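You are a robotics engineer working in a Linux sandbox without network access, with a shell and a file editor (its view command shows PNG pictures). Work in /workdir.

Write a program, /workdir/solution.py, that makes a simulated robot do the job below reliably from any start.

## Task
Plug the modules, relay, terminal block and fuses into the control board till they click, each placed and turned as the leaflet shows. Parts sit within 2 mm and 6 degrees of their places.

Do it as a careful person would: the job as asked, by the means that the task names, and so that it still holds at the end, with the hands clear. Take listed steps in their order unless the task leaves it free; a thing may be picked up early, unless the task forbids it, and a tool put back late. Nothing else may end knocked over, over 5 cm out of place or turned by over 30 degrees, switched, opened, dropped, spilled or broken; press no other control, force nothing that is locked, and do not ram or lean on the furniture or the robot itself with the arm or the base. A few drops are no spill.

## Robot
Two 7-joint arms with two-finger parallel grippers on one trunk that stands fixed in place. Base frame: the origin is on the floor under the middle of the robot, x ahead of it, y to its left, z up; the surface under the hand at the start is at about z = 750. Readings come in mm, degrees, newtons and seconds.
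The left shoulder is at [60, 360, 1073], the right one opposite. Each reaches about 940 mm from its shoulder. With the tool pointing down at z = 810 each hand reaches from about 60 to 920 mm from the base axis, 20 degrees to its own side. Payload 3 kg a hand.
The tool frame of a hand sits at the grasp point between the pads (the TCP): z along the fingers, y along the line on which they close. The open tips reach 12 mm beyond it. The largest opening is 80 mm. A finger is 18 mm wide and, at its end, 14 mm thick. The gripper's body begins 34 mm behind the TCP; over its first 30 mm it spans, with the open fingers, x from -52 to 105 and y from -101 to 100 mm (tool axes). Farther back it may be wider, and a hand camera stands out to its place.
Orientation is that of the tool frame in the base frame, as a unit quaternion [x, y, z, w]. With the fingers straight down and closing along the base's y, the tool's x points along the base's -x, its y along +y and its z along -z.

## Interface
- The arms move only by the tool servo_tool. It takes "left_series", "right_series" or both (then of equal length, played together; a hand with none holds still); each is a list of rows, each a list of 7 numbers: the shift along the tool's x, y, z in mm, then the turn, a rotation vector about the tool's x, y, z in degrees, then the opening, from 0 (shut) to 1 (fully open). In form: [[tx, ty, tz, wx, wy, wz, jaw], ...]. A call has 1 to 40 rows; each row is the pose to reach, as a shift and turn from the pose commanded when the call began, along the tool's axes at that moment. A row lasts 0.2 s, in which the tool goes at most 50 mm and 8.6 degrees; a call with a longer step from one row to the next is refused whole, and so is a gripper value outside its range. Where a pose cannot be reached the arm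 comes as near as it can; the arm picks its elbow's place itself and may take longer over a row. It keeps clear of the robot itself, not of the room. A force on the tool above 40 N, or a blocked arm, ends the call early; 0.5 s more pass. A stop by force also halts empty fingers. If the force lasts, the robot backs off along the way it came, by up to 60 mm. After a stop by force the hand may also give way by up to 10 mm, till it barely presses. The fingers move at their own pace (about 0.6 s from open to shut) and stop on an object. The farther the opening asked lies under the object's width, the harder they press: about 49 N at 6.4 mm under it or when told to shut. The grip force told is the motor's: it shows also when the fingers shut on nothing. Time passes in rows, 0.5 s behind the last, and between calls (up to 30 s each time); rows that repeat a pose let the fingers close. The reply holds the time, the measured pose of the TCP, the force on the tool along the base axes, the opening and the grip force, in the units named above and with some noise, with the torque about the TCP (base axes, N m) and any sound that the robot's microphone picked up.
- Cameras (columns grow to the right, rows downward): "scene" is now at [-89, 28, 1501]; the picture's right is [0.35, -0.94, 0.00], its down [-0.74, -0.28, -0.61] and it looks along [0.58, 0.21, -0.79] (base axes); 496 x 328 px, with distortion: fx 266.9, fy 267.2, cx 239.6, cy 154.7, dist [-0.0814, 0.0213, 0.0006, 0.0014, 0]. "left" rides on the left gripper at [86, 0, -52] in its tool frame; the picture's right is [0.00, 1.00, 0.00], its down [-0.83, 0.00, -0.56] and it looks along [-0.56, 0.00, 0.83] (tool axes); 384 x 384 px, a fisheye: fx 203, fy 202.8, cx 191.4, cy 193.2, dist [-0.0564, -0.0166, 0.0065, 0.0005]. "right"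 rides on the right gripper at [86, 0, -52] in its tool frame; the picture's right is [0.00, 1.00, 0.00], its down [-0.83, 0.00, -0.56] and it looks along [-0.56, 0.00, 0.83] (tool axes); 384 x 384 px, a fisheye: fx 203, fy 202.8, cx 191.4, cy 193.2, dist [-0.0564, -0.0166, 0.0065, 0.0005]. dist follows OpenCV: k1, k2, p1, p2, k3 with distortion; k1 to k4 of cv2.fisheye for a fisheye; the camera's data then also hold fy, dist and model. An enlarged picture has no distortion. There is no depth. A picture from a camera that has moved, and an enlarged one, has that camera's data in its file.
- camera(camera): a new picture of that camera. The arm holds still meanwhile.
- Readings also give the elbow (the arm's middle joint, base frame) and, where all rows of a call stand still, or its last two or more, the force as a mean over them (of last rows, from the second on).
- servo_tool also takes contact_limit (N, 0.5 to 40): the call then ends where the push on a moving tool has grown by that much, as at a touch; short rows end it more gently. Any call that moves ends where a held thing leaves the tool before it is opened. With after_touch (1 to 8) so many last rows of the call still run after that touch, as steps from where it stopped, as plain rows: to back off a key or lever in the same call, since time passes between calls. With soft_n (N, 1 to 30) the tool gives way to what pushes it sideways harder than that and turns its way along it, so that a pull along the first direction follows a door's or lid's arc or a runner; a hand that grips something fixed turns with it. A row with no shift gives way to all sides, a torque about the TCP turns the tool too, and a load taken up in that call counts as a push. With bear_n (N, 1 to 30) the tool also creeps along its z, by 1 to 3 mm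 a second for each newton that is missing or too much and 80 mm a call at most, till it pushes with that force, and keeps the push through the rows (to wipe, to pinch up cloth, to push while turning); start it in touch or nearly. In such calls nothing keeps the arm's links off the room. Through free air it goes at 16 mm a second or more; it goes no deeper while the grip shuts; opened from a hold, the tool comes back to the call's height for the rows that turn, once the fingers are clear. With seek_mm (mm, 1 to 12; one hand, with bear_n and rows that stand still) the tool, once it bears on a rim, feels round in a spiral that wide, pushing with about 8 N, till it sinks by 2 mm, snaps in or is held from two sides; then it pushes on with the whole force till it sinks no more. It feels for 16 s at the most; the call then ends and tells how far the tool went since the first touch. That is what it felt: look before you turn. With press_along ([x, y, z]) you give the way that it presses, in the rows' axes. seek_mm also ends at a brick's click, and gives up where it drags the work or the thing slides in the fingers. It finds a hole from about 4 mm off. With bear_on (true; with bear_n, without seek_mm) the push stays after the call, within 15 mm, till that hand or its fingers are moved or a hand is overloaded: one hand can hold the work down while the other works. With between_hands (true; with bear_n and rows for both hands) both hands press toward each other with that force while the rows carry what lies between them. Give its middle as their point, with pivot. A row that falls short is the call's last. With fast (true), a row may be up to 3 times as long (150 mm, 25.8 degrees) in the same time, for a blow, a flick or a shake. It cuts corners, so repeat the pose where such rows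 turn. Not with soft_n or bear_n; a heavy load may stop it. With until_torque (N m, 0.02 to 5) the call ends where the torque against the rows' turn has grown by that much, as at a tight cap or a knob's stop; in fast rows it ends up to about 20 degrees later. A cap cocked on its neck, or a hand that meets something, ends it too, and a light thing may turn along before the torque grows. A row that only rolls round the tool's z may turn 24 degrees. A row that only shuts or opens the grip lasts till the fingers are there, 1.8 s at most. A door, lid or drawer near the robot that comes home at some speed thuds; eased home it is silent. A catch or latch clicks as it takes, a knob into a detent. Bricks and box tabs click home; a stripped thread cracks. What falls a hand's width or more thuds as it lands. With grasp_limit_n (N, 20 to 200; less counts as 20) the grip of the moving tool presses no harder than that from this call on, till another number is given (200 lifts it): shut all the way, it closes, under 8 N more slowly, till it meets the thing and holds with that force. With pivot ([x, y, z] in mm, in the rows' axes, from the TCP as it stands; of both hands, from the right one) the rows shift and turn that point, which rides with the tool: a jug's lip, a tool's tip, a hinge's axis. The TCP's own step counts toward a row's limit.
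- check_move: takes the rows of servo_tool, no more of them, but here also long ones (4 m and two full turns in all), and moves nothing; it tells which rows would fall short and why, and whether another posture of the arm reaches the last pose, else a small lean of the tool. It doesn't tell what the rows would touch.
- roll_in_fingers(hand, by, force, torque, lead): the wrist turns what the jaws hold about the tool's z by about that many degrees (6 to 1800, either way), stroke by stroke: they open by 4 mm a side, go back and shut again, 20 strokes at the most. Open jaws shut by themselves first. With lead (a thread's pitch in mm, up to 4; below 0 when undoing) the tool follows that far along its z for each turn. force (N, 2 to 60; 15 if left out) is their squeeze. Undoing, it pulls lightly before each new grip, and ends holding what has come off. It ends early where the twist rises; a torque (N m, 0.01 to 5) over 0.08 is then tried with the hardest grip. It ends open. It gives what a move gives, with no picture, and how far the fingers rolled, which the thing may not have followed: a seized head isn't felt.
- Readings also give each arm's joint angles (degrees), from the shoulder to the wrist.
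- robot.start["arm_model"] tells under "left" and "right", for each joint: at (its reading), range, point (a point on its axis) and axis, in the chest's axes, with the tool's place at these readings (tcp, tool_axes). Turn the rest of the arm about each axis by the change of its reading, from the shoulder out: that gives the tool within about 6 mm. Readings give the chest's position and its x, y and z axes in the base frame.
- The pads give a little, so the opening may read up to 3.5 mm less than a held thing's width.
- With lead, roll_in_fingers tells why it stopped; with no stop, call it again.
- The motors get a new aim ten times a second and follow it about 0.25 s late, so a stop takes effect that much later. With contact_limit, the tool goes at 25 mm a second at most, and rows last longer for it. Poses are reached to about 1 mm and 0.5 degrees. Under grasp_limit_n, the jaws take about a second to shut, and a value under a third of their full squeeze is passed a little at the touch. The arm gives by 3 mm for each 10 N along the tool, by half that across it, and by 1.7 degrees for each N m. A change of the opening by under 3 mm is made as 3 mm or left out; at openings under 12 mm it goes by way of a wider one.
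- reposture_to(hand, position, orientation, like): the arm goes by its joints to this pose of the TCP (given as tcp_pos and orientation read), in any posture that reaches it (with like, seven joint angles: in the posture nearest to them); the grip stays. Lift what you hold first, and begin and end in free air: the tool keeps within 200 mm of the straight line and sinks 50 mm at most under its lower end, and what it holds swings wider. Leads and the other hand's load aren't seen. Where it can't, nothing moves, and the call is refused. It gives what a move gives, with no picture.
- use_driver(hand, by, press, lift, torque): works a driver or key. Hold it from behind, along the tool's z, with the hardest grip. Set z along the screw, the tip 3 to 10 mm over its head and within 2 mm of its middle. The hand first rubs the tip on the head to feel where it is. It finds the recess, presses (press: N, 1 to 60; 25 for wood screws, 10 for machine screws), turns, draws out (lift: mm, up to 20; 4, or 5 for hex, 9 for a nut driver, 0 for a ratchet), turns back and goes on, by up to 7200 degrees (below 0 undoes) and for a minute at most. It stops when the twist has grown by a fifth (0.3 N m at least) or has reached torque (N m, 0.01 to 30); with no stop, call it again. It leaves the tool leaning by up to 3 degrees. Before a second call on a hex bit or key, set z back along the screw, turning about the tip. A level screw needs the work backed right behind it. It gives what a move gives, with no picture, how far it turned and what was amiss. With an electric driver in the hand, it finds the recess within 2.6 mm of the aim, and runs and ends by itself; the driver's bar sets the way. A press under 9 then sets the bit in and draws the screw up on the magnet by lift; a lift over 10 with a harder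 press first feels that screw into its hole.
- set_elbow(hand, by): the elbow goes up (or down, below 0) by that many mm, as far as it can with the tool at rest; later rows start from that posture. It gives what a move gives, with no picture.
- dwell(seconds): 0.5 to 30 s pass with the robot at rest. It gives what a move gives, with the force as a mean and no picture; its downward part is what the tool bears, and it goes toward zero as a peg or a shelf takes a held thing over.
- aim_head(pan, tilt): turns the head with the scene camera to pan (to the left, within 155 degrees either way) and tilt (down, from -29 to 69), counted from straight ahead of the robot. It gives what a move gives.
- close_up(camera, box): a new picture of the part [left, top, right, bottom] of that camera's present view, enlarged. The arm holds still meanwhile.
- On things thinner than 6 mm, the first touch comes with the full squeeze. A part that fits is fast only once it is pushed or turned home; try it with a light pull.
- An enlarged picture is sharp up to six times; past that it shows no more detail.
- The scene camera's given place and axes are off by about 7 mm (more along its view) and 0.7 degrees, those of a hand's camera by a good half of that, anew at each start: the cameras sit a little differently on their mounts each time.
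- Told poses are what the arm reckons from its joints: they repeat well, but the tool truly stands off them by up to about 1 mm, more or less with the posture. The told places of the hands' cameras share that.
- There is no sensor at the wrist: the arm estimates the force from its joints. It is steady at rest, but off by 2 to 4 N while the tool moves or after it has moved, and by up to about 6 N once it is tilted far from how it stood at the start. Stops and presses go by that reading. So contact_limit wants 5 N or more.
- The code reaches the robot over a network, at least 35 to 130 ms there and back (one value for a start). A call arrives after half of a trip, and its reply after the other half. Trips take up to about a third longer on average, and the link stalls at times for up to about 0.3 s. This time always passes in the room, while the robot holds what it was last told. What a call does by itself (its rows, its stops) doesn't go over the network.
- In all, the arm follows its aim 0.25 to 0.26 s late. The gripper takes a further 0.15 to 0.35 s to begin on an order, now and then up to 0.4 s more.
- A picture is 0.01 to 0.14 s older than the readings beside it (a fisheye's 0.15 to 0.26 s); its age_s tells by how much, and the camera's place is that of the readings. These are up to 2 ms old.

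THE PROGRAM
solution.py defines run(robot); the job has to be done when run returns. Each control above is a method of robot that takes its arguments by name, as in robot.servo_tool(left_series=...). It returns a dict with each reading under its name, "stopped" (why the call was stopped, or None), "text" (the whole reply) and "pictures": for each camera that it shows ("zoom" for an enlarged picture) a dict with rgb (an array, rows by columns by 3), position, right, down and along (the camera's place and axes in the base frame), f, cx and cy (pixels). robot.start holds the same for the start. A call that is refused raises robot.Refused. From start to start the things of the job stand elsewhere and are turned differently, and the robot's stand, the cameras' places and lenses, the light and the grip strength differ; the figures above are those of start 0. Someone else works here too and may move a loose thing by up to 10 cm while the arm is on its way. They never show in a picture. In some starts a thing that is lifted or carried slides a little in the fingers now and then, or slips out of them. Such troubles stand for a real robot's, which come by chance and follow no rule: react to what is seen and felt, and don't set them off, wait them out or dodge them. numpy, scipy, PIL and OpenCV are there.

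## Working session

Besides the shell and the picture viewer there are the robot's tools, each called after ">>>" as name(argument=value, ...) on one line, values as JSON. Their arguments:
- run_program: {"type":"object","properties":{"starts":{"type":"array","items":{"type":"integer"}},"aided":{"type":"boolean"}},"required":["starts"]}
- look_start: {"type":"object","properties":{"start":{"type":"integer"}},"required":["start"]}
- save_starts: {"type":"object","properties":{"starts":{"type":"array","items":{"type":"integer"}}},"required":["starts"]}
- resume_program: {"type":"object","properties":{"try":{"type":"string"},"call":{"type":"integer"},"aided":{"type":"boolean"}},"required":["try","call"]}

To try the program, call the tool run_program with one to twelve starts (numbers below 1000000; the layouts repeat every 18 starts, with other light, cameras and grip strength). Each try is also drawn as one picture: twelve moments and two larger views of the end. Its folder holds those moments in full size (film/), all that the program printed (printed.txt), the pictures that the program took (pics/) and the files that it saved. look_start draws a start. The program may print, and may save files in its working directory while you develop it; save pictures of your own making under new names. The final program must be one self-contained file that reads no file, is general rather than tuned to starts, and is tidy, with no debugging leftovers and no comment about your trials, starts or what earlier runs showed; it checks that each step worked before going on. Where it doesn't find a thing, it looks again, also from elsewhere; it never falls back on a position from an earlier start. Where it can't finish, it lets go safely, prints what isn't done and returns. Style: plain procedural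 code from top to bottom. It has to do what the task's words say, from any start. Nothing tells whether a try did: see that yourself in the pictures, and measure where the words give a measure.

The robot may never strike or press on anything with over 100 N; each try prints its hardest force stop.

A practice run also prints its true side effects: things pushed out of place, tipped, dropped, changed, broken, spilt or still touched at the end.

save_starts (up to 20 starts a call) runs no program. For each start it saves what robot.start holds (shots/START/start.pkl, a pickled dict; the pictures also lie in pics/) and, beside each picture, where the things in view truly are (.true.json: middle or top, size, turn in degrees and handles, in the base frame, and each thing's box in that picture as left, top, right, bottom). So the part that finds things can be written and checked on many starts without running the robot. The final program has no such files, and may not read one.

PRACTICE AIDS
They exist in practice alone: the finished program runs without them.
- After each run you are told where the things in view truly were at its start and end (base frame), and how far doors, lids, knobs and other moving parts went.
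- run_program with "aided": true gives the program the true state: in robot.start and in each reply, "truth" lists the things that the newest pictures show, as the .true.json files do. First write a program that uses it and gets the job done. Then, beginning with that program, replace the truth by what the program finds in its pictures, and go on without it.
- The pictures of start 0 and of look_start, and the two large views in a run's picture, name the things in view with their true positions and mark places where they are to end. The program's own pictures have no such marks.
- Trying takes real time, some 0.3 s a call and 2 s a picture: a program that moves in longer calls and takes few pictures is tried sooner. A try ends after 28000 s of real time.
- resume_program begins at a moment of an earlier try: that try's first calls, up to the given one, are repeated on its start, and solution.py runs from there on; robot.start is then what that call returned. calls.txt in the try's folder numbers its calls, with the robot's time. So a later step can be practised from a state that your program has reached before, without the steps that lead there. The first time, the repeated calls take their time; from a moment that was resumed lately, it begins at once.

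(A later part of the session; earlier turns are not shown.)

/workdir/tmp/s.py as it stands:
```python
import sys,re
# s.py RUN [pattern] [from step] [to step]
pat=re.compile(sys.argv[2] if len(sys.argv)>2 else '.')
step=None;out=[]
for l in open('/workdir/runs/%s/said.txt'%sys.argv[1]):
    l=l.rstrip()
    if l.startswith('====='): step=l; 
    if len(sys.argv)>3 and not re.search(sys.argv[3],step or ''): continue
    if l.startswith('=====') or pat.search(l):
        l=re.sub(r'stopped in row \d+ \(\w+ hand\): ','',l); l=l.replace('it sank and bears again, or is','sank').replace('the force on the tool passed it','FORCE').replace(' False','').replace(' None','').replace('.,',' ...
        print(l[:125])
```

```bash
cd /workdir && ls && wc -l src/*.py && python3 tmp/s.py 027_start25 '.' 'purple' | cut -c1-220 | head -120
```

```text
__pycache__
pics
runs
shots
solution.py
src
start0
tmp
   54 src/10_head.py
  140 src/20_models.py
  217 src/30_vision.py
  109 src/35_search.py
  114 src/40_robot.py
   39 src/42_arm.py
  178 src/43_space.py
   47 src/45_calib.py
   90 src/50_room.py
  142 src/55_survey.py
  237 src/60_grips.py
  421 src/70_work.py
   34 src/90_run.py
 1822 total
===== purple driver 132
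plan left move [0,0,0,5.8] 20.4 [-139.6,-136.3,7]
locate [0,-0.3,0.5,0.3,-0.5,-0] m2.3 a0.80 low 0.2 tilt 99
locate [-0.1,0,0.1,0.2,-0.1,0.3] m2.3 a0.78 low 0.2 tilt 99
down [-0.2,-0.3,0.4,0,0,-0.2] low stop
gap 20.0 20.4
set down [79.1,-142.6,13.2] 20.0
===== purple driver 164
plan right give [0.3,-0.7,0,5.8] 20.3 [79.3,-145.3,7.5]
locate [0.2,-0.2,0.1,0.2,0,-0.2] m-2.0 a0.00 low 0.2 tilt 99
survey 2 ['te', 're', 'pu', 'pu', 'pu', 're', 'gr', 'bl']
===== purple driver 183
plan right give [0.2,-1.9,0,8.8] 20.3 [61.8,-88.1,6.1]
locate [-1.2,-0.3,1.6,0,1.3,0.1] m2.2 a0.75 low 0.3 tilt 99
locate [-0.4,-0.1,0.1,0,-0.2,-0.1] m2.2 a0.77 low 0.4 tilt 99
down [-0.5,-0.2,-0.4,0,0.1,-0.1] 
gap 20.0 20.3
plan left plug [-54.8,0,0,0.1] 11.2 [88.8,-110.4,81.7]
locate [1,0.3,0.4,-0.1,0.1,0.4] m2.2 a0.65 low 70.4 tilt 55
locate [0.1,-0.3,0.2,-0.2,0.4,-0.7] m2.3 a0.72 low 70.6 tilt 55
down [-0.1,0,1,0.4,0.2,-0.4] 
gap 10.6 11.2
offered off [1.2,0,0.6,-0.3,0.5,-0.3]
held [0.1,0,0.7,-0.1,-0.5,0] a0.73 0
board [-0.3,-0.5,0.4,-0.1,0,-0.2] 0.96
felt [0.8,0.1,5.5,-0.1,0.2,0.1]
sought [-1.3,0.5,5.6,-0.5,-0.9,0.3] True [-2.1, 0.3, 0.2]
press [-3.1,0.7,6.4] [0.2,0.4,5.5]
press [0.3,2,9.1] [0.1,0.3,5.4]
press [-1.9,2.4,15.1] [0.3,0.2,5]
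press [1.6,1.9,18.2] [0.2,0.2,4.9]
press [1.1,1.7,18.6] [0.5,0.2,3.2]
press [3.7,3.4,23.1] [0.3,0.2,3.2]
press [5.3,1.2,21.3] [0.2,-0.1,0.2] True
seek [-0.5,-0.3,0.2,-0.4,-1.1,0.3] True
locate [-0.3,0,0.1,0.1,-0.3,0.2] m2.5 a0.76 low 20.2 tilt 0
===== purple driver 282
plan left move [0,0,0,92.4] 20.3 [-116.3,23.3,6.4]
locate [-0.9,-0.8,0.7,0.3,-0.1,0.1] m2.1 a0.80 low -0.2 tilt 99
locate [0.2,-0.3,0.4,0.1,0.3,0.2] m2.1 a0.78 low 0.1 tilt 99
down [0.2,0,0.3,0,0,-0.1] low
gap 20.2 20.4
set down [75.9,-145,12.8] 20.0
===== purple driver 316
plan right give [0.7,0.4,0,92.6] 20.3 [78.9,-144.8,7.4]
locate [-0.1,0.5,0.5,-0.2,-0.3,0.4] m2.1 a0.73 low 0.5 tilt 99
locate [-0.1,0.1,-0.3,0.1,0.2,0.2] m2.1 a0.73 low 0.2 tilt 99
down [0.1,0.4,0.2,-0.3,-0.4,-0.2] 
gap 20.0 20.3
plan left plug [-54.8,0.3,0,-0] 11.2 [89.2,-110.7,80.6]
locate [1.9,-0.7,0.9,-0.4,0.4,-0.1] m2.3 a0.71 low 69.8 tilt 55
locate [-0.3,0,-0.1,0,0.3,-0.3] m2.4 a0.72 low 69.6 tilt 55
down [0.1,0,0.4,0.1,-0.1,-0.1] 
gap 10.6 11.2
offered off [1.6,-0.7,0.8,-0.4,0.7,-0.4]
held [0,0,0.5,-0.2,0.1,0.2] a0.72 0
board [-0.8,-0.6,0.6,0.1,0.1,-0.1] 0.97
felt [0.3,0.3,5.3,-0.3,-0.1,-0.4]
sought [-0.2,0.5,3.6,-0.6,-0.6,0.3] True [-0.3, 0.3, -1.7]
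press [0.7,0.9,5.8] [0,0.5,3.6]
press [-2.8,3.1,12.8] [0.1,0.4,3.6]
press [-2.2,4.1,16.2] [0.3,0.4,3.1]
press [-2.3,4.9,21.2] [0.4,0.5,2.6]
press [2.5,3.5,18.8] [0.6,0.3,-0.5] True
seek [0.8,0.1,-0.5,-0.5,-0.8,0.4] True
locate [0.5,-0.2,0.6,-0.6,0.4,0.6] m2.5 a0.76 low 20.8 tilt 1
===== purple driver 393
plan left move [14.9,1.5,0,5.8] 22.4 [-172.2,60.3,6.6]
locate [0.2,-0.8,0.2,0.3,-0.6,-0.1] m2.5 a0.66 low -0.6 tilt 100
locate [-0.5,-0.3,0.2,-0.1,0.1,-0.1] m2.4 a0.71 low -0.4 tilt 100
down [0,-0.3,0.8,0,0,-0.2] low
gap 21.2 22.3
set down [82.7,-144,18.9] 19.1
===== purple driver 429
plan right give [-0.1,-0.1,0,276] 20.3 [79.5,-144.7,6.6]
locate [-0.1,-0.2,0.1,-0.1,-0.1,-0.2] m-2.0 a0.00 low -0.6 tilt 100
survey 2 ['te', 're', 're', 'gr', 'bl']
survey 4 ['te', 're', 're', 'gr', 'bl']
survey 6 ['te', 're', 're', 'gr', 'bl']
===== purple driver 557
not seen
survey 2 ['te', 're', 're', 'gr', 'bl']
survey 4 ['te', 're', 're', 'gr', 'bl']
survey 6 ['te', 're', 're', 'gr', 'bl']
===== purple driver 698
not seen
survey 2 ['te', 're', 're', 'gr', 'bl']
survey 4 ['te', 're', 're', 'gr', 'bl']
survey 6 ['te', 're', 're', 'gr', 'bl']
```

```bash
cd /workdir; ls runs | tail -20
```

```text
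025_start15
025_start2
025_start3
025_start5
026_start0
026_start13
026_start16
026_start17
026_start2
026_start6
026_start8
026_start9
027_start23
027_start24
027_start25
027_start26
027_start27
027_start30
027_start34
027_start35
```

```bash
cd /workdir && cat src/10_head.py src/20_models.py src/40_robot.py src/42_arm.py
```

```text
import itertools

import cv2
import numpy as np
from scipy.optimize import least_squares
from scipy.spatial.transform import Rotation

EX, EY, EZ = np.eye(3)


def unit(v):
    return v / np.linalg.norm(v, axis=-1, keepdims=True)


def frame(turn=(0, 0, 0), shift=(0, 0, 0)):
    """A 4 x 4 pose from a rotation vector in degrees and a shift in mm."""
    pose = np.eye(4)
    pose[:3, :3] = Rotation.from_rotvec(np.array(turn, float), degrees=True).as_matrix()
    pose[:3, 3] = shift
    return pose


def posed(axes, place):
    """A pose from its x, y and z axes and its origin."""
    return frame(Rotation.from_matrix(np.array(axes, float).T).as_rotvec(degrees=True), place)


def turn_of(pose):
    return Rotation.from_matrix(pose[:3, :3]).as_rotvec(degrees=True)


def inverse(pose):
    return np.linalg.inv(pose)


def carry(pose, points):
    return np.asarray(points, float) @ pose[:3, :3].T + pose[:3, 3]


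def nudged(pose, step):
    """The pose shifted by step[:3] and turned about its own origin by step[3:], both in outer axes."""
    new = frame(step[3:]) @ pose
    new[:3, 3] = pose[:3, 3] + step[:3]
    return new


def apart(a, b):
    """The step that nudges pose b into pose a."""
    return np.r_[a[:3, 3] - b[:3, 3], turn_of(a @ inverse(b))]


def close(a, b, mm, degrees):
    step = apart(a, b)
    return np.linalg.norm(step[:3]) < mm and np.linalg.norm(step[3:]) < degrees
# Each stuff's red, green and blue when the mat is in balance, and how far its hue, saturation and log brightness stray.
COLOURS = {
    'mat': (66, 89, 109, 0.010, 0.025, 0.60), 'black': (44, 41, 38, 0.020, 0.030, 0.45),
    'steel': (165, 158, 145, 0.015, 0.025, 0.45), 'cream': (186, 172, 140, 0.012, 0.022, 0.45),
    'wood': (169, 138, 90, 0.015, 0.030, 0.50), 'gold': (155, 124, 62, 0.015, 0.070, 0.55),
    'red': (150, 42, 36, 0.040, 0.130, 0.60), 'orange': (195, 112, 44, 0.016, 0.060, 0.60),
    'green': (50, 128, 62, 0.030, 0.080, 0.65), 'purple': (85, 47, 116, 0.025, 0.065, 0.70),
    'blue': (52, 93, 170, 0.012, 0.070, 0.55), 'navy': (55, 80, 130, 0.012, 0.065, 0.50),
}
STUFF = {name: k for k, name in enumerate(COLOURS)}
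BACKGROUND = STUFF['mat']
PITCH = 2.54


def misfit_table():
    """For every colour, in steps of 4, how badly it suits each stuff, from 0 to 4."""
    colours = np.stack(np.meshgrid(*[np.arange(3, 257, 4.0)] * 3, indexing='ij'), -1)
    total, white, costs = colours.sum(-1), np.array([0.345, 0.336, 0.319]), []
    for name, (*like, hue, saturation, light) in COLOURS.items():
        tint = np.array(like) / sum(like) - white
        off = colours / total[..., None] - white - tint
        along = off @ unit(tint)
        cost = ((off ** 2).sum(-1) - along ** 2) / (hue + 2 / total) ** 2 + along ** 2 / (saturation + 3 / total) ** 2
        costs.append(np.minimum(0.5 * cost + 0.5 * (np.log(total / sum(like)) / light) ** 2, 2.5 if name == 'mat' else 4))
    return np.stack(costs, -1).astype(np.float32)


def block_edges(middle, half, disc, spacing):
    """Points along a block's edges, each with the edge's direction and the normals of its two faces."""
    if disc:
        for angle in np.arange(0, 2 * np.pi, spacing / half[0]):
            out = np.array([np.cos(angle), np.sin(angle), 0])
            yield middle + out * half[0] + EZ * half[2], np.cross(EZ, out), (EZ, EZ + out)
        return
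    for k, si, sj in itertools.product(range(3), (-1, 1), (-1, 1)):
        run, a, b = np.eye(3)[k], si * np.eye(3)[k - 1], sj * np.eye(3)[k - 2]
        count = int(2 * half[k] / spacing)
        for t in (2 * np.arange(count) + 1 - count) / max(count, 1):
            yield middle + (a + b + run * t) * half, run, (a, b)


def make_model(blocks, spacing):
    """A model from blocks (stuff, middle, size and maybe 'disc'), with points along the blocks' edges."""
    owner, points, runs, faces = zip(*((n, *edge) for n, block in enumerate(blocks)
                                       for edge in block_edges(block[1], np.array(block[2]) / 2, len(block) > 3, spacing)))
    middles, sizes = (np.array([block[k] for block in blocks], float) for k in (1, 2))
    low, high = middles - sizes / 2, middles + sizes / 2
    return dict(points=np.array(points), runs=np.array(runs), faces=np.array(faces), owner=np.array(owner),
                low=low, high=high, middle=(low.min(0) + high.max(0)) / 2,
                radius=np.linalg.norm(high.max(0) - low.min(0)) / 2,
                stuff=np.array([STUFF[block[0]] for block in blocks]))


def bounds(model):
    return model['low'].min(0), model['high'].max(0)


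def hand_boxes(gap, margin=0.0):
    """The fingers, the gripper's body and its camera as boxes in the tool frame."""
    boxes = [((-21, -104, -100), (21, 104, -34)), ((-52, -16, -88), (-20, 16, -46))]
    for side in (-1, 1):
        for wide, inner, outer, back, front in ((9, 0, 14, -7, 12), (10, 8, 20, -15, -7), (11, 9, 28, -34, -15)):
            ys = sorted((side * (gap / 2 + inner), side * (gap / 2 + outer)))
            boxes.append(((-wide, ys[0], back), (wide, ys[1], front)))
    boxes = np.array(boxes, float)
    return boxes[:, 0] - margin, boxes[:, 1] + margin


def board_blocks():
    """The control board: x to its right, y to its back, z up from the middle of its top face."""
    sockets = [('black', (-46, -22 + y), (40.6, 5.25)) for y in (-7.62, 7.62)]
    for x in (-57, -19, 19, 57):
        sockets += [('red', (x - 6.35, 30), (5.25, 22.8)), ('black', (x + 6.35, 30), (5.25, 22.8))]
    sockets += [('cream', (19, -6), (24.05, 10.05)), ('cream', (19, -36), (24.05, 10.05)),
                ('cream', (51.9, -6), (5.25, 12.65)), ('cream', (64.1, -6), (5.25, 7.55)),
                ('green', (58, -38), (24.45, 12.05))]
    return ([(stuff, (*middle, SOCKET_TOP / 2), (*size, SOCKET_TOP)) for stuff, middle, size in sockets]
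            + [('black', (0, 0, -0.8), (170, 110, 1.6)), ('wood', (0, 0, -13.5), (200, 124, 9))])


def holder_blocks():
    """The loose parts holder, from the middle of its underside."""
    cups = [((-26, 26), (21.2, 14), (14, 7)), ((26, 26), (28.1, 14), (21, 7)), ((-26, -26), (22.6, 7.5), (15.5, 1.5)),
            ((26, -26), (22.6, 7.5), (15.5, 1.5))]
    return ([('steel', (0, 0, 2.4), (96, 104, 4.8))] + [('steel', (*at, 9), (*size, 8.5)) for at, size, _ in cups]
            + [('black', (*at, 13.25), (*hole, 0.1)) for at, _, hole in cups])


def pin_row(x, count, top, along_x=False):
    places = [(x, y) for y in (np.arange(count) - (count - 1) / 2) * PITCH]
    return [('gold', (*place[::-1 if along_x else 1], (top - 6) / 2), (0.64, 0.64, top + 6)) for place in places]


# A part's frame has the board's axes when it is plugged in, and its origin where it then meets its socket.
def processor_blocks():
    return ([('navy', (0, 0, 3.35), (44.8, 18.3, 1.6)), ('steel', (-17, 0, 7.3), (13.6, 11.9, 6.3)),
             ('black', (-23.8, 0, 7.3), (0.2, 9, 3.8)), ('black', (5.1, 0, 4.6), (10, 10, 0.9)),
             ('steel', (16.5, 0, 5.15), (4.5, 5.9, 2))]
            + [('black', (0, y, 1.27), (38.1, 2.54, 2.54)) for y in (-7.62, 7.62)]
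            + pin_row(-7.62, 15, 4.95, True) + pin_row(7.62, 15, 4.95, True))


def driver_blocks(stuff):
    return ([(stuff, (0, 0, 3.35), (15.2, 20.3, 1.6)), (stuff, (0, 2.45, 5.6), (11.2, 13.85, 2.9)),
             ('red', (-6.35, 0, 1.27), (2.54, 20.25, 2.54)), ('black', (6.35, 0, 1.27), (2.54, 20.25, 2.54)),
             ('steel', (0, -7.7, 5.15), (4.6, 4.6, 2), 'disc')]
            + [(stuff, (2.55 * k, 2.45, 11.6), (1, 13.85, 9.05)) for k in range(-2, 3)]
            + pin_row(-6.35, 8, 4.95) + pin_row(6.35, 8, 4.95))


def relay_blocks():
    return ([('orange', (0, 0, 7.75), axis + (18.2, 14.5, 14.5)) for axis in (EX, EY, EZ)]
            + [('black', (-7.1, 0, 15.5), (3, 13.2, 0.1))] + pin_row(-6.1, 4, 0) + pin_row(6.1, 2, 0))


def terminal_blocks():
    ways = np.arange(-3, 4, 2) * PITCH
    return ([('green', (0, 0, 6.2), (20.7, 12.5, 12)), ('green', (0, 0, -3.55), (19.9, 6.75, 7.5))]
            + [('steel', (x, -2.45, 12.2), (3.85, 3.85, 0.2), 'disc') for x in ways]
            + [('black', (x, -6.25, 5.25), (3.4, 0.2, 4.5)) for x in ways])


def fuse_blocks(stuff):
    return ([(stuff, (0, 0, 5.35), (18.5, 4.2, 10.7)), (stuff, (0, 0, 11.6), (19.2, 5.2, 1.8))]
            + [('steel', (x, 0, -3.25), (5.25, 0.65, 6.5)) for x in (-4.65, 4.65)])


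MISFITS = misfit_table()
SOCKET_TOP = 8.45
BOARD_HEIGHT = 17.0
HOLDER = make_model(holder_blocks(), 1.5)
BOARD = make_model(board_blocks(), 1.5)
MODELS = {name: make_model(blocks, 0.7) for name, blocks in {
    'processor': processor_blocks(), 'purple driver': driver_blocks('purple'), 'green driver': driver_blocks('green'),
    'relay': relay_blocks(), 'terminal block': terminal_blocks(), 'red fuse': fuse_blocks('red'),
    'blue fuse': fuse_blocks('blue')}.items()}
# The leaflet's steps: each part with its socket on the board.
STEPS = [('processor', -46, -22), ('purple driver', -57, 30), ('purple driver', -19, 30), ('purple driver', 19, 30),
         ('green driver', 57, 30), ('relay', 58, -6), ('terminal block', 58, -38), ('red fuse', 19, -6),
         ('blue fuse', 19, -36)]
OTHER = {'left': 'right', 'right': 'left'}
live = dict(clicked=False)
site = dict(loose=[], plugged=[], holders=[], spurned=[], mismatches=[])
hands = {'left': dict(side=1, jaw=80.0), 'right': dict(side=-1, jaw=80.0)}


def act(control, **arguments):
    """Calls a control of the robot, keeps its readings and notes a part's click, or its pop on coming out again.
    A call that is refused counts as stopped."""
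    try:
        live['now'] = getattr(live['robot'], control)(**arguments)
    except live['robot'].Refused as refusal:
        live['now'] = dict(live['now'], stopped=f'refused: {refusal}', heard='')
    heard = live['now'].get('heard', '')
    live['clicked'] = (live['clicked'] or 'snap' in heard) and 'pop' not in heard
    return live['now']


def tool(hand):
    pose = frame(shift=live['now'][hand + '_tcp_pos'])
    pose[:3, :3] = Rotation.from_quat(live['now'][hand + '_orientation']).as_matrix()
    return pose


def gap(hand):
    return live['now'][hand + '_finger_gap']


def downward(heading, place=(0, 0, 0), lean=(0, 0, 0)):
    """The tool pointing down at a heading, then leaned by a rotation vector."""
    return frame(lean, place) @ frame((0, 0, heading)) @ frame((0, 180, 0))


def lean_and_heading(hand, pose):
    """The arguments of downward for a pose, with the heading counted within the wrist's range."""
    axis = np.cross(-EZ, pose[:3, 2])
    lean = unit(axis + 1e-12) * np.degrees(np.arctan2(np.linalg.norm(axis), -pose[2, 2]))
    closing = (frame(-lean) @ pose)[:3, 1]
    reach = pose[:3, 3] - 200 * pose[:3, 2] - hands[hand]['shoulder']
    middle = np.degrees(np.arctan2(reach[1], reach[0])) - 45 * hands[hand]['side']
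    return np.r_[lean, (np.degrees(np.arctan2(-closing[0], closing[1])) - middle + 180) % 360 - 180 + middle]


def between(hand, start, end, stride=35.0):
    """The poses on the direct way from start to end, a row's step apart."""
    a, b = (np.r_[pose[:3, 3], lean_and_heading(hand, pose)] for pose in (start, end))
    count = int(max(np.linalg.norm((b - a)[:3]) / stride, np.linalg.norm((b - a)[3:]) * 5 / stride)) + 1
    return [downward(c[6], c[:3], c[3:6]) for c in np.linspace(a, b, count + 1)[1:]]


def rows_for(hand, poses):
    back = inverse(tool(hand))
    return [[*map(float, (back @ pose)[:3, 3]), *map(float, turn_of(back @ pose)), hands[hand]['jaw'] / 80]
            for pose in poses]


def glide(hand, target, stride=35.0, **options):
    """Goes straight to the target and comes to rest; tells whether it got there."""
    for _ in range(6):
        poses = between(hand, tool(hand), target, stride)
        reply = act('servo_tool', **{hand + '_series': rows_for(hand, (poses + [target])[:20])}, **options)
        if reply['stopped'] or len(poses) < 20:
            break
    miss = apart(target, tool(hand))
    return not reply['stopped'] and np.linalg.norm(miss[:3]) < 5 and np.linalg.norm(miss[3:]) < 3


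def set_jaw(hand, opening, **options):
    hands[hand]['jaw'] = opening
    act('servo_tool', **{hand + '_series': [[0, 0, 0, 0, 0, 0, opening / 80]] * 3}, **options)


def told_camera(picture):
    return posed([picture['right'], picture['down'], picture['along']], picture['position'])


def camera(hand):
    return tool(hand) @ hands[hand]['mount'] @ hands[hand]['fix']


def view_of(hand, picture):
    """A picture of that hand's camera with its true pose, its white balance and the hands that stand in it."""
    told, other = told_camera(picture), OTHER[hand]
    at = told @ inverse(hands[hand]['mount'])
    view = dict(image=picture['rgb'].astype(np.float32) * hands[hand]['gain'], f=picture['f'], tool=at, backdrop=[],
                centre=np.array([picture['cx'], picture['cy']]),
                screens=[(at, *hand_boxes(gap(hand), 0.5)), (tool(other), *hand_boxes(gap(other), 1.5))])
    if picture.get('model') == 'fisheye':
        view['dist'] = picture['dist']
    return placed(view, told @ hands[hand]['fix'])


def look(hand, point, radius):
    """An enlarged view from that hand's camera of a ball round the point."""
    whole = placed(view_of(hand, hands[hand]['lens']), camera(hand))
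    half = int(np.clip(whole['f'] * np.arctan2(radius, np.linalg.norm(point - whole['pose'][:3, 3])), 32, 140))
    left, top = np.clip(project(whole, point) - half, 0, np.array(whole['image'].shape[1::-1]) - 2 * half).astype(int)
    box = [int(edge) for edge in (left, top, left + 2 * half, top + 2 * half)]
    return view_of(hand, live['robot'].close_up(camera=hand, box=box)['pictures']['zoom'])


def glance(hand):
    return view_of(hand, live['robot'].camera(camera=hand)['pictures'][hand])


def set_up(robot):
    live.update(robot=robot, now=robot.start)
    for hand, kit in hands.items():
        lens = robot.start['pictures'][hand]
        kit.update(lens=lens, mount=inverse(tool(hand)) @ told_camera(lens), fix=np.eye(4), gain=np.ones(3, np.float32))
        model = robot.start['arm_model'][hand]
        chest = posed(robot.start['chest axes'], robot.start['chest position'])
        kit.update(model=model, chest=chest, tip=posed(model['tool_axes'], model['tcp']),
                   shoulder=carry(chest, model['point'][0]))
def links_at(hand, angles):
    """The points and axes of the arm's joints at these angles, and the tool's pose."""
    model = hands[hand]['model']
    pose, points, axes = hands[hand]['chest'], [], []
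    for at, point, axis, angle in zip(model['at'], np.array(model['point']), unit(np.array(model['axis'])), angles):
        points.append(carry(pose, point))
        axes.append(pose[:3, :3] @ axis)
        joint = np.eye(4)
        joint[:3, :3] = cv2.Rodrigues(axis * np.radians(angle - at))[0]
        joint[:3, 3] = point - joint[:3, :3] @ point
        pose = pose @ joint
    return np.array(points), np.array(axes), pose @ hands[hand]['tip']


def posture_for(hand, pose, swivel):
    """The joint angles, with the third at swivel, that reach the pose well within their ranges, or None."""
    side, free = hands[hand]['side'], [0, 1, 3, 4, 5, 6]
    reach = pose[:3, 3] - 200 * pose[:3, 2] - hands[hand]['shoulder']
    bearing = np.degrees(np.arctan2(reach[1], reach[0]))
    angles = np.array([-side * bearing - 0.8 * swivel, 15, swivel, 125, 0, 50,
                       side * (lean_and_heading(hand, pose)[3] - bearing)])
    for _ in range(25):
        points, axes, at = links_at(hand, angles)
        miss = apart(pose, at)
        if np.abs(miss).max() < 0.05:
            low, high = np.array(hands[hand]['model']['range']).T
            return angles if (np.minimum(angles - low, high - angles) > 4).all() and angles[3] > 42 else None
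        slope = np.c_[np.radians(np.cross(axes, at[:3, 3] - points)), axes][free].T
        step = np.linalg.solve(slope.T @ slope + 0.01 * np.eye(6), slope.T @ miss)
        angles[free] += step * min(1, 25 / np.abs(step).max())
    return None


def swing_to(hand, angles):
    """Moves the arm by its joints into the posture; tells whether it got there."""
    pose = links_at(hand, angles)[2]
    reply = act('reposture_to', hand=hand, position=pose[:3, 3].tolist(), like=angles.tolist(),
                orientation=Rotation.from_matrix(pose[:3, :3]).as_quat().tolist())
    return not reply['stopped'] and np.linalg.norm(apart(pose, tool(hand))) < 8
```

```bash
cd /workdir && cat src/60_grips.py src/90_run.py
```

```text
# For each kind of part: how far up it the giving pads reach, how far down it the taking tips reach, and the headings
# at which those may take it.
HOLDS = {'processor': (4.0, 0.7, (0, 180)), 'driver': (5.5, 7.5, (90, -90, 0, 180)),
         'relay': (6.0, 8.0, (0, 180, 90, -90)), 'block': (4.5, 6.5, (90, -90, 0, 180)), 'fuse': (4.8, 7.3, (0, 180))}
HOVER, NEAR = 70, 26
GENTLE, FIRM = 20, 200


def holds(part):
    return HOLDS[part['name'].split()[-1]]


def backed(pose, mm):
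    return pose @ frame(shift=(0, 0, -mm))


def raised(pose, mm):
    return frame(shift=(0, 0, mm)) @ pose


def heights(part):
    return carry(part['pose'], part['model']['points'])[:, 2]


def rested(part):
    """The part set exactly on the mat, unless it lies on something higher."""
    height = heights(part).min() - site['mat'][2, 3]
    return dict(part, pose=raised(part['pose'], -height)) if height < 2.5 else part


def tip_height(pose, opening):
    return carry(pose, [(x, y * (opening / 2 + 14), 12) for x in (-9, 9) for y in (-1, 1)])[:, 2].min()


def grip_at(part, pose, use, spare):
    """The tool's pose in the part's frame, moved sideways onto the middle of what lies between the pads."""
    points = carry(inverse(pose) @ part['pose'], part['model']['points'])
    ys = points[(np.abs(points[:, 0]) < 10) & (points[:, 2] < 12.3), 1]
    ys = ys if len(ys) else points[:, 1]
    return dict(at=inverse(part['pose']) @ pose @ frame(shift=(0, (ys.max() + ys.min()) / 2, 0)), use=use,
                width=np.ptp(ys), opening=max(np.ptp(ys) + 2 * spare, 13))


def off_the_floor(part, pose, opening):
    return raised(pose, max(0, heights(part).min() + 0.5 - tip_height(pose, opening)))


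def top_grips(part, room):
    """The grips from which the left hand can plug the part in."""
    _, tip, headings = holds(part)
    grips = [grip_at(part, part['pose'] @ downward(heading, (0, 0, tip + 12)), 'plug', 5) for heading in headings]
    grips = [grip for grip in grips if plugging(seat_for(part), grip['at'], grip['width'], room) is not None]
    return grips + [dict(grip, opening=grip['opening'] - 4) for grip in grips if grip['opening'] > 17]


def side_grips(part):
    """The grips on the foot of a part that lies on its side, which leave its top free for the other hand."""
    k = np.abs(part['pose'][2, :2]).argmax()
    up, half = np.eye(3)[k] * np.sign(part['pose'][2, k]), part['model']['high'][:, k].max()
    thick = half > 4
    corner = posed([-EZ, np.cross(up, EZ), -up], up * (4 - half + 2.5 * thick) + holds(part)[0] * EZ)
    for rise, lean, spare in itertools.product((0, 3.5, 7) if thick else [0], (10, 20) if thick else [0], (5, 2.5)):
        pose = part['pose'] @ frame(shift=up * rise) @ corner @ frame((0, -lean, 0)) @ frame(shift=(9, 0, -8))
        grip = grip_at(part, pose, 'give', spare)
        yield grip_at(part, off_the_floor(part, part['pose'] @ grip['at'], grip['opening']), 'give', spare)


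def loose_grips(part):
    """Any grips that will do for moving the part, the surest first."""
    model, axes = part['model'], part['pose'][:3, :3]
    low, high = np.maximum(model['low'].min(0), (-99, -99, 0)), model['high'].max(0)
    body = carry(part['pose'], low + (high - low) * (np.indices((6, 6, 6)).reshape(3, -1).T + 0.5) / 6)
    level = axes[:, np.abs(axes[2]).argmin()]
    headings = np.degrees(np.arctan2(level[1], level[0])) + np.arange(0, 360, 10)
    upturned, scored = axes[2, 2] < -0.7, []
    for heading, tilt, lean in itertools.product(headings, (0, -15, 15), (0, -13, -25, -33, 15, 30, 43)):
        turn = downward(heading, body.mean(0)) @ frame((tilt, 0, 0)) @ frame((0, lean, 0))
        askew = np.degrees(np.arccos(np.minimum(np.abs(turn[:3, 1] @ axes), 1)))
        for along, rise in itertools.product((0, -5, 5), (0, 1.5, 5, 10)) if askew.min() < 46 else []:
            pose = raised(off_the_floor(part, turn @ frame(shift=(along, 0, -3)), 30), rise)
            local = carry(inverse(pose), body)
            bite = ((np.abs(local[:, 0]) < 9) & (local[:, 2] < 12)).mean()
            if bite > 0.25:
                awkward = (askew + (0, 0, 25)).min() + abs(lean + 20 * upturned) / 4 + abs(tilt) / 2
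                scored.append((awkward - 40 * bite, pose))
    for _, pose in sorted(scored, key=lambda item: item[0]):
        yield from (grip_at(part, pose, 'move', spare) for spare in (5, 2.5))


def rooms_for(part):
    """For each hand, all that it has to keep clear of with the other arm parked."""
    return {hand: np.vstack([standing(part), widened(limb(OTHER[hand], hands[OTHER[hand]]['parked']), 15)])
            for hand in hands}


def plugging(seat, at, width, room):
    """The left arm's posture over the socket from which it can plug the part in and let go, or None."""
    return posture_through('left', [raised(seat @ at, mm) for mm in (45, 20, 0)], width + 6, room)


def reaching(hand, part, grip, room):
    """The plan by which the hand can come straight into the grip, or None."""
    way = [backed(rested(part)['pose'] @ grip['at'], mm) for mm in (HOVER, 48, NEAR, 12, 0)]
    posture = posture_through(hand, way, grip['opening'], room)
    return None if posture is None else dict(grip, hand=hand, pose=part['pose'] @ grip['at'], posture=posture)


def direct_ways(part, rooms):
    """The hands and grips that lead on to the socket without putting the part down."""
    upright = part['pose'][2, 2]
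    if upright > 0.85:
        yield from (('left', grip) for grip in top_grips(part, rooms['left']))
    elif abs(upright) < 0.7:
        yield from (('right', grip) for grip in side_grips(rested(part)))


def moving_ways(part):
    for grip in loose_grips(rested(part)):
        yield from ((hand, grip) for hand in ('right', 'left'))


def first_plan(part, ways, rooms, like=None):
    """The plan for the first of the ways that has room and has not just failed, or None. With like, only ways much
    like that plan count, and they may pass a little closer to things."""
    for hand, grip in ways:
        pose = part['pose'] @ grip['at']
        if like and ((hand, grip['use']) != (like['hand'], like['use']) or not close(pose, like['pose'], 15, 15)):
            continue
        if not any(close(pose, failed, 5, 15) for failed in site['spurned']):
            plan = reaching(hand, part, grip, widened(rooms[hand], -1.2 if like else 0))
            if plan is not None:
                return plan
    return None


def plan_pick(part, like=None):
    rooms = rooms_for(part)
    return first_plan(part, itertools.chain(direct_ways(part, rooms), moving_ways(part)), rooms, like)


def plan_move(part, like=None):
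    return first_plan(part, moving_ways(part), rooms_for(part), like)


def plan_taking(part, grips, giver, like=None):
    """The left hand's plan for taking the part out of the right one, whose links are given, or None."""
    room = np.vstack([standing(), arm_solids('right', *giver), widened(hand_solids(giver[2], gap('right')), -2.5)])
    return first_plan(part, [('left', grip) for grip in grips], {'left': room}, like)


def plan_offering(part, held):
    """The right arm's posture in which it offers the part, low over the mat, or None."""
    rooms = rooms_for(part)
    grips = top_grips(part, rooms['left'])
    places = itertools.product((80, 110), (-110, -60), (100, 150, 50, 200, 0))
    for (z, y, x), swing, lean in itertools.product(places, (0, -25, 25), (45, 55)):
        pose = frame((0, 0, swing), carry(site['mat'], (x, y, z))) @ downward(90, lean=(lean, 0, 0))
        posture = posture_through('right', [pose, backed(pose, 60)], 34, rooms['right'])
        if posture is not None and plan_taking(dict(part, pose=pose @ held), grips, links_at('right', posture)):
            return posture
    return None


def elbow_room(place, room):
    """How far the nearest thing on the table is from a place on it, up to 60 mm."""
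    return clearance(rod(place + 5 * EZ, place + 20 * EZ, 30)[None], room[1:]) + 30


def free_places(part, room):
    """The places on the mat with room for the part, those that suit both arms first."""
    places = floor_grid(site['mat'], np.arange(-200, 241, 20.0), np.arange(-145, 100, 15.0)).reshape(-1, 3)
    left, right = (np.linalg.norm((places - hands[hand]['shoulder'])[:, :2], axis=1) for hand in ('left', 'right'))
    cost = np.linalg.norm(places - carry(site['mat'], (130, -115, 0)), axis=1)
    cost += 2 * np.maximum(right - 720, 0) + 3 * np.maximum(370 - left, 0) * (part['pose'][2, 2] > 0.7)
    spare = np.array([elbow_room(place, room) for place in places]) - part['model']['radius']
    cost += 4 * np.maximum(20 - spare, 0)
    return [places[k] for k in cost.argsort() if spare[k] > 6][:25]


def plan_setting_down(hand, part, held):
    """A place from which the part can be picked up properly: the posture over it and the tool's pose there, or None.
    A part that stands on its head is laid down tipped, so that it settles on its side."""
    rooms = rooms_for(part)
    tips = (65, 50, 0) if part['pose'][2, 2] < -0.7 else (0,)
    turns = (0, 45, -45, 90, -90, 135, -135, 180)
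    for fussy, tip, place, turn in itertools.product((True, False), tips, free_places(part, rooms[hand]), turns):
        laid = dict(part, pose=frame((0, 0, turn)) @ part['pose'] @ inverse(held) @ frame((0, tip, 0)) @ held)
        laid['pose'][:3, 3] += place - (*middle_of(laid)[:2], heights(laid).min())
        if fussy and not first_plan(laid, itertools.islice(direct_ways(laid, rooms), 2), rooms):
            continue
        pose = laid['pose'] @ inverse(held)
        posture = posture_through(hand, [raised(pose, mm) for mm in (45, 20, 4)], gap(hand) + 10, rooms[hand])
        if posture is not None:
            return posture, pose
    return None


def open_ways(part):
    """The level shifts by which the part can slide without meeting anything, those that end in the open first."""
    room, scored = standing(part), []
    for length, heading in itertools.product((25, 45, 65), range(0, 360, 15)):
        shift = carry(frame((0, 0, heading)), length * EX)
        spare = [clearance(solids(frame(shift=share * shift + 3 * EZ) @ part['pose'], *bounds(part['model']), 0), room[1:])
                 for share in np.linspace(0, 1, 6)]
        end = np.r_[(middle_of(part) + shift)[:2], site['mat'][2, 3]]
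        inward = -max(carry(inverse(border), end)[1] for border in site['borders'])
        if min(spare) > min(spare[0], 0) - 1 and inward > 25:
            scored.append((min(elbow_room(end, room), 35) + min(inward, 90) / 2 + spare[-1] / 10, shift))
    return [shift for _, shift in sorted(scored, key=lambda item: -item[0])[:6]]


def dragging_ways(part, rooms):
    """The hands and poses in which shut fingertips can bear on the part's top and draw it into the open."""
    top, shifts, room = np.r_[middle_of(part)[:2], heights(part).max()], open_ways(part), standing(part)
    slants = sorted(itertools.product((0, -13, 13, -25, 25), (0, -15, 15, -28, 40, 50)), key=np.linalg.norm)
    for (tilt, lean), ahead, heading in itertools.product(slants, (0, 5), range(0, 360, 15)) if shifts else []:
        pose = downward(heading, top + ahead * unit(shifts[0])) @ frame((tilt, 0, 0)) @ frame((0, lean, 0))
        pose = pose @ frame(shift=(8.5 * np.sign(lean), -13 * np.sign(tilt), -12))
        for shift, hand in itertools.product(shifts, hands) if clearance(hand_solids(pose, 0), room) >= 0 else []:
            drawn = [frame(shift=share * shift) @ pose for share in (0, 0.5, 1)]
            if posture_through(hand, drawn, 0, rooms[hand]) is not None:
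                yield hand, dict(at=inverse(part['pose']) @ pose, use='drag', opening=0, shift=shift)


def plan_drag(part, like=None):
    rooms = rooms_for(part)
    return first_plan(part, dragging_ways(rested(part), rooms), rooms, like)


def in_the_way(part):
    """Whether the part lies on the board, or where the parts plugged in would leave no way to grip it."""
    beyond = (np.abs(carry(inverse(site['board']), middle_of(part))[:2]) - (85, 55)).max()
    if beyond < 0 or beyond > 50:
        return beyond < 0
    filled = [solids(seat_of(step), *bounds(MODELS[STEPS[step][0]]), 3) for step in range(len(STEPS))]
    return not first_plan(part, moving_ways(part), {hand: np.vstack([room, *filled])
                                                    for hand, room in rooms_for(part).items()})
def assemble():
    """Frees the parts that lie in the way, then plugs in one part after the other in the leaflet's order."""
    find_parts()
    for _ in range(5):
        part = next(filter(in_the_way, site['loose']), None)
        say('===== in the way', part and part['name'])
        if part is None:
            break
        if not move_on(part):
            find_parts()
    for done, (name, *_) in enumerate(STEPS):
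        unseen = 0
        for _ in range(14):
            live['tag'] = '%d %s' % (done, name)
            say('=====', name, round(live['now']['clock']))
            if not work_on(name):
                find_parts()
            unseen += all(part['name'] != name for part in site['loose'])
            if len(site['plugged']) > done or unseen > 2:
                break
        if len(site['plugged']) == done:
            return


def run(robot):
    set_up(robot)
    if find_board() and get_bearings():
        assemble()
        clear_away('right')
        clear_away('left')
    else:
        print('The board was not found, or the cameras could not be checked.')
    undone = [name for name, _, _ in STEPS[len(site['plugged']):]]
    print('Not plugged in: ' + ', '.join(undone) if undone else 'All parts are plugged in.')
```

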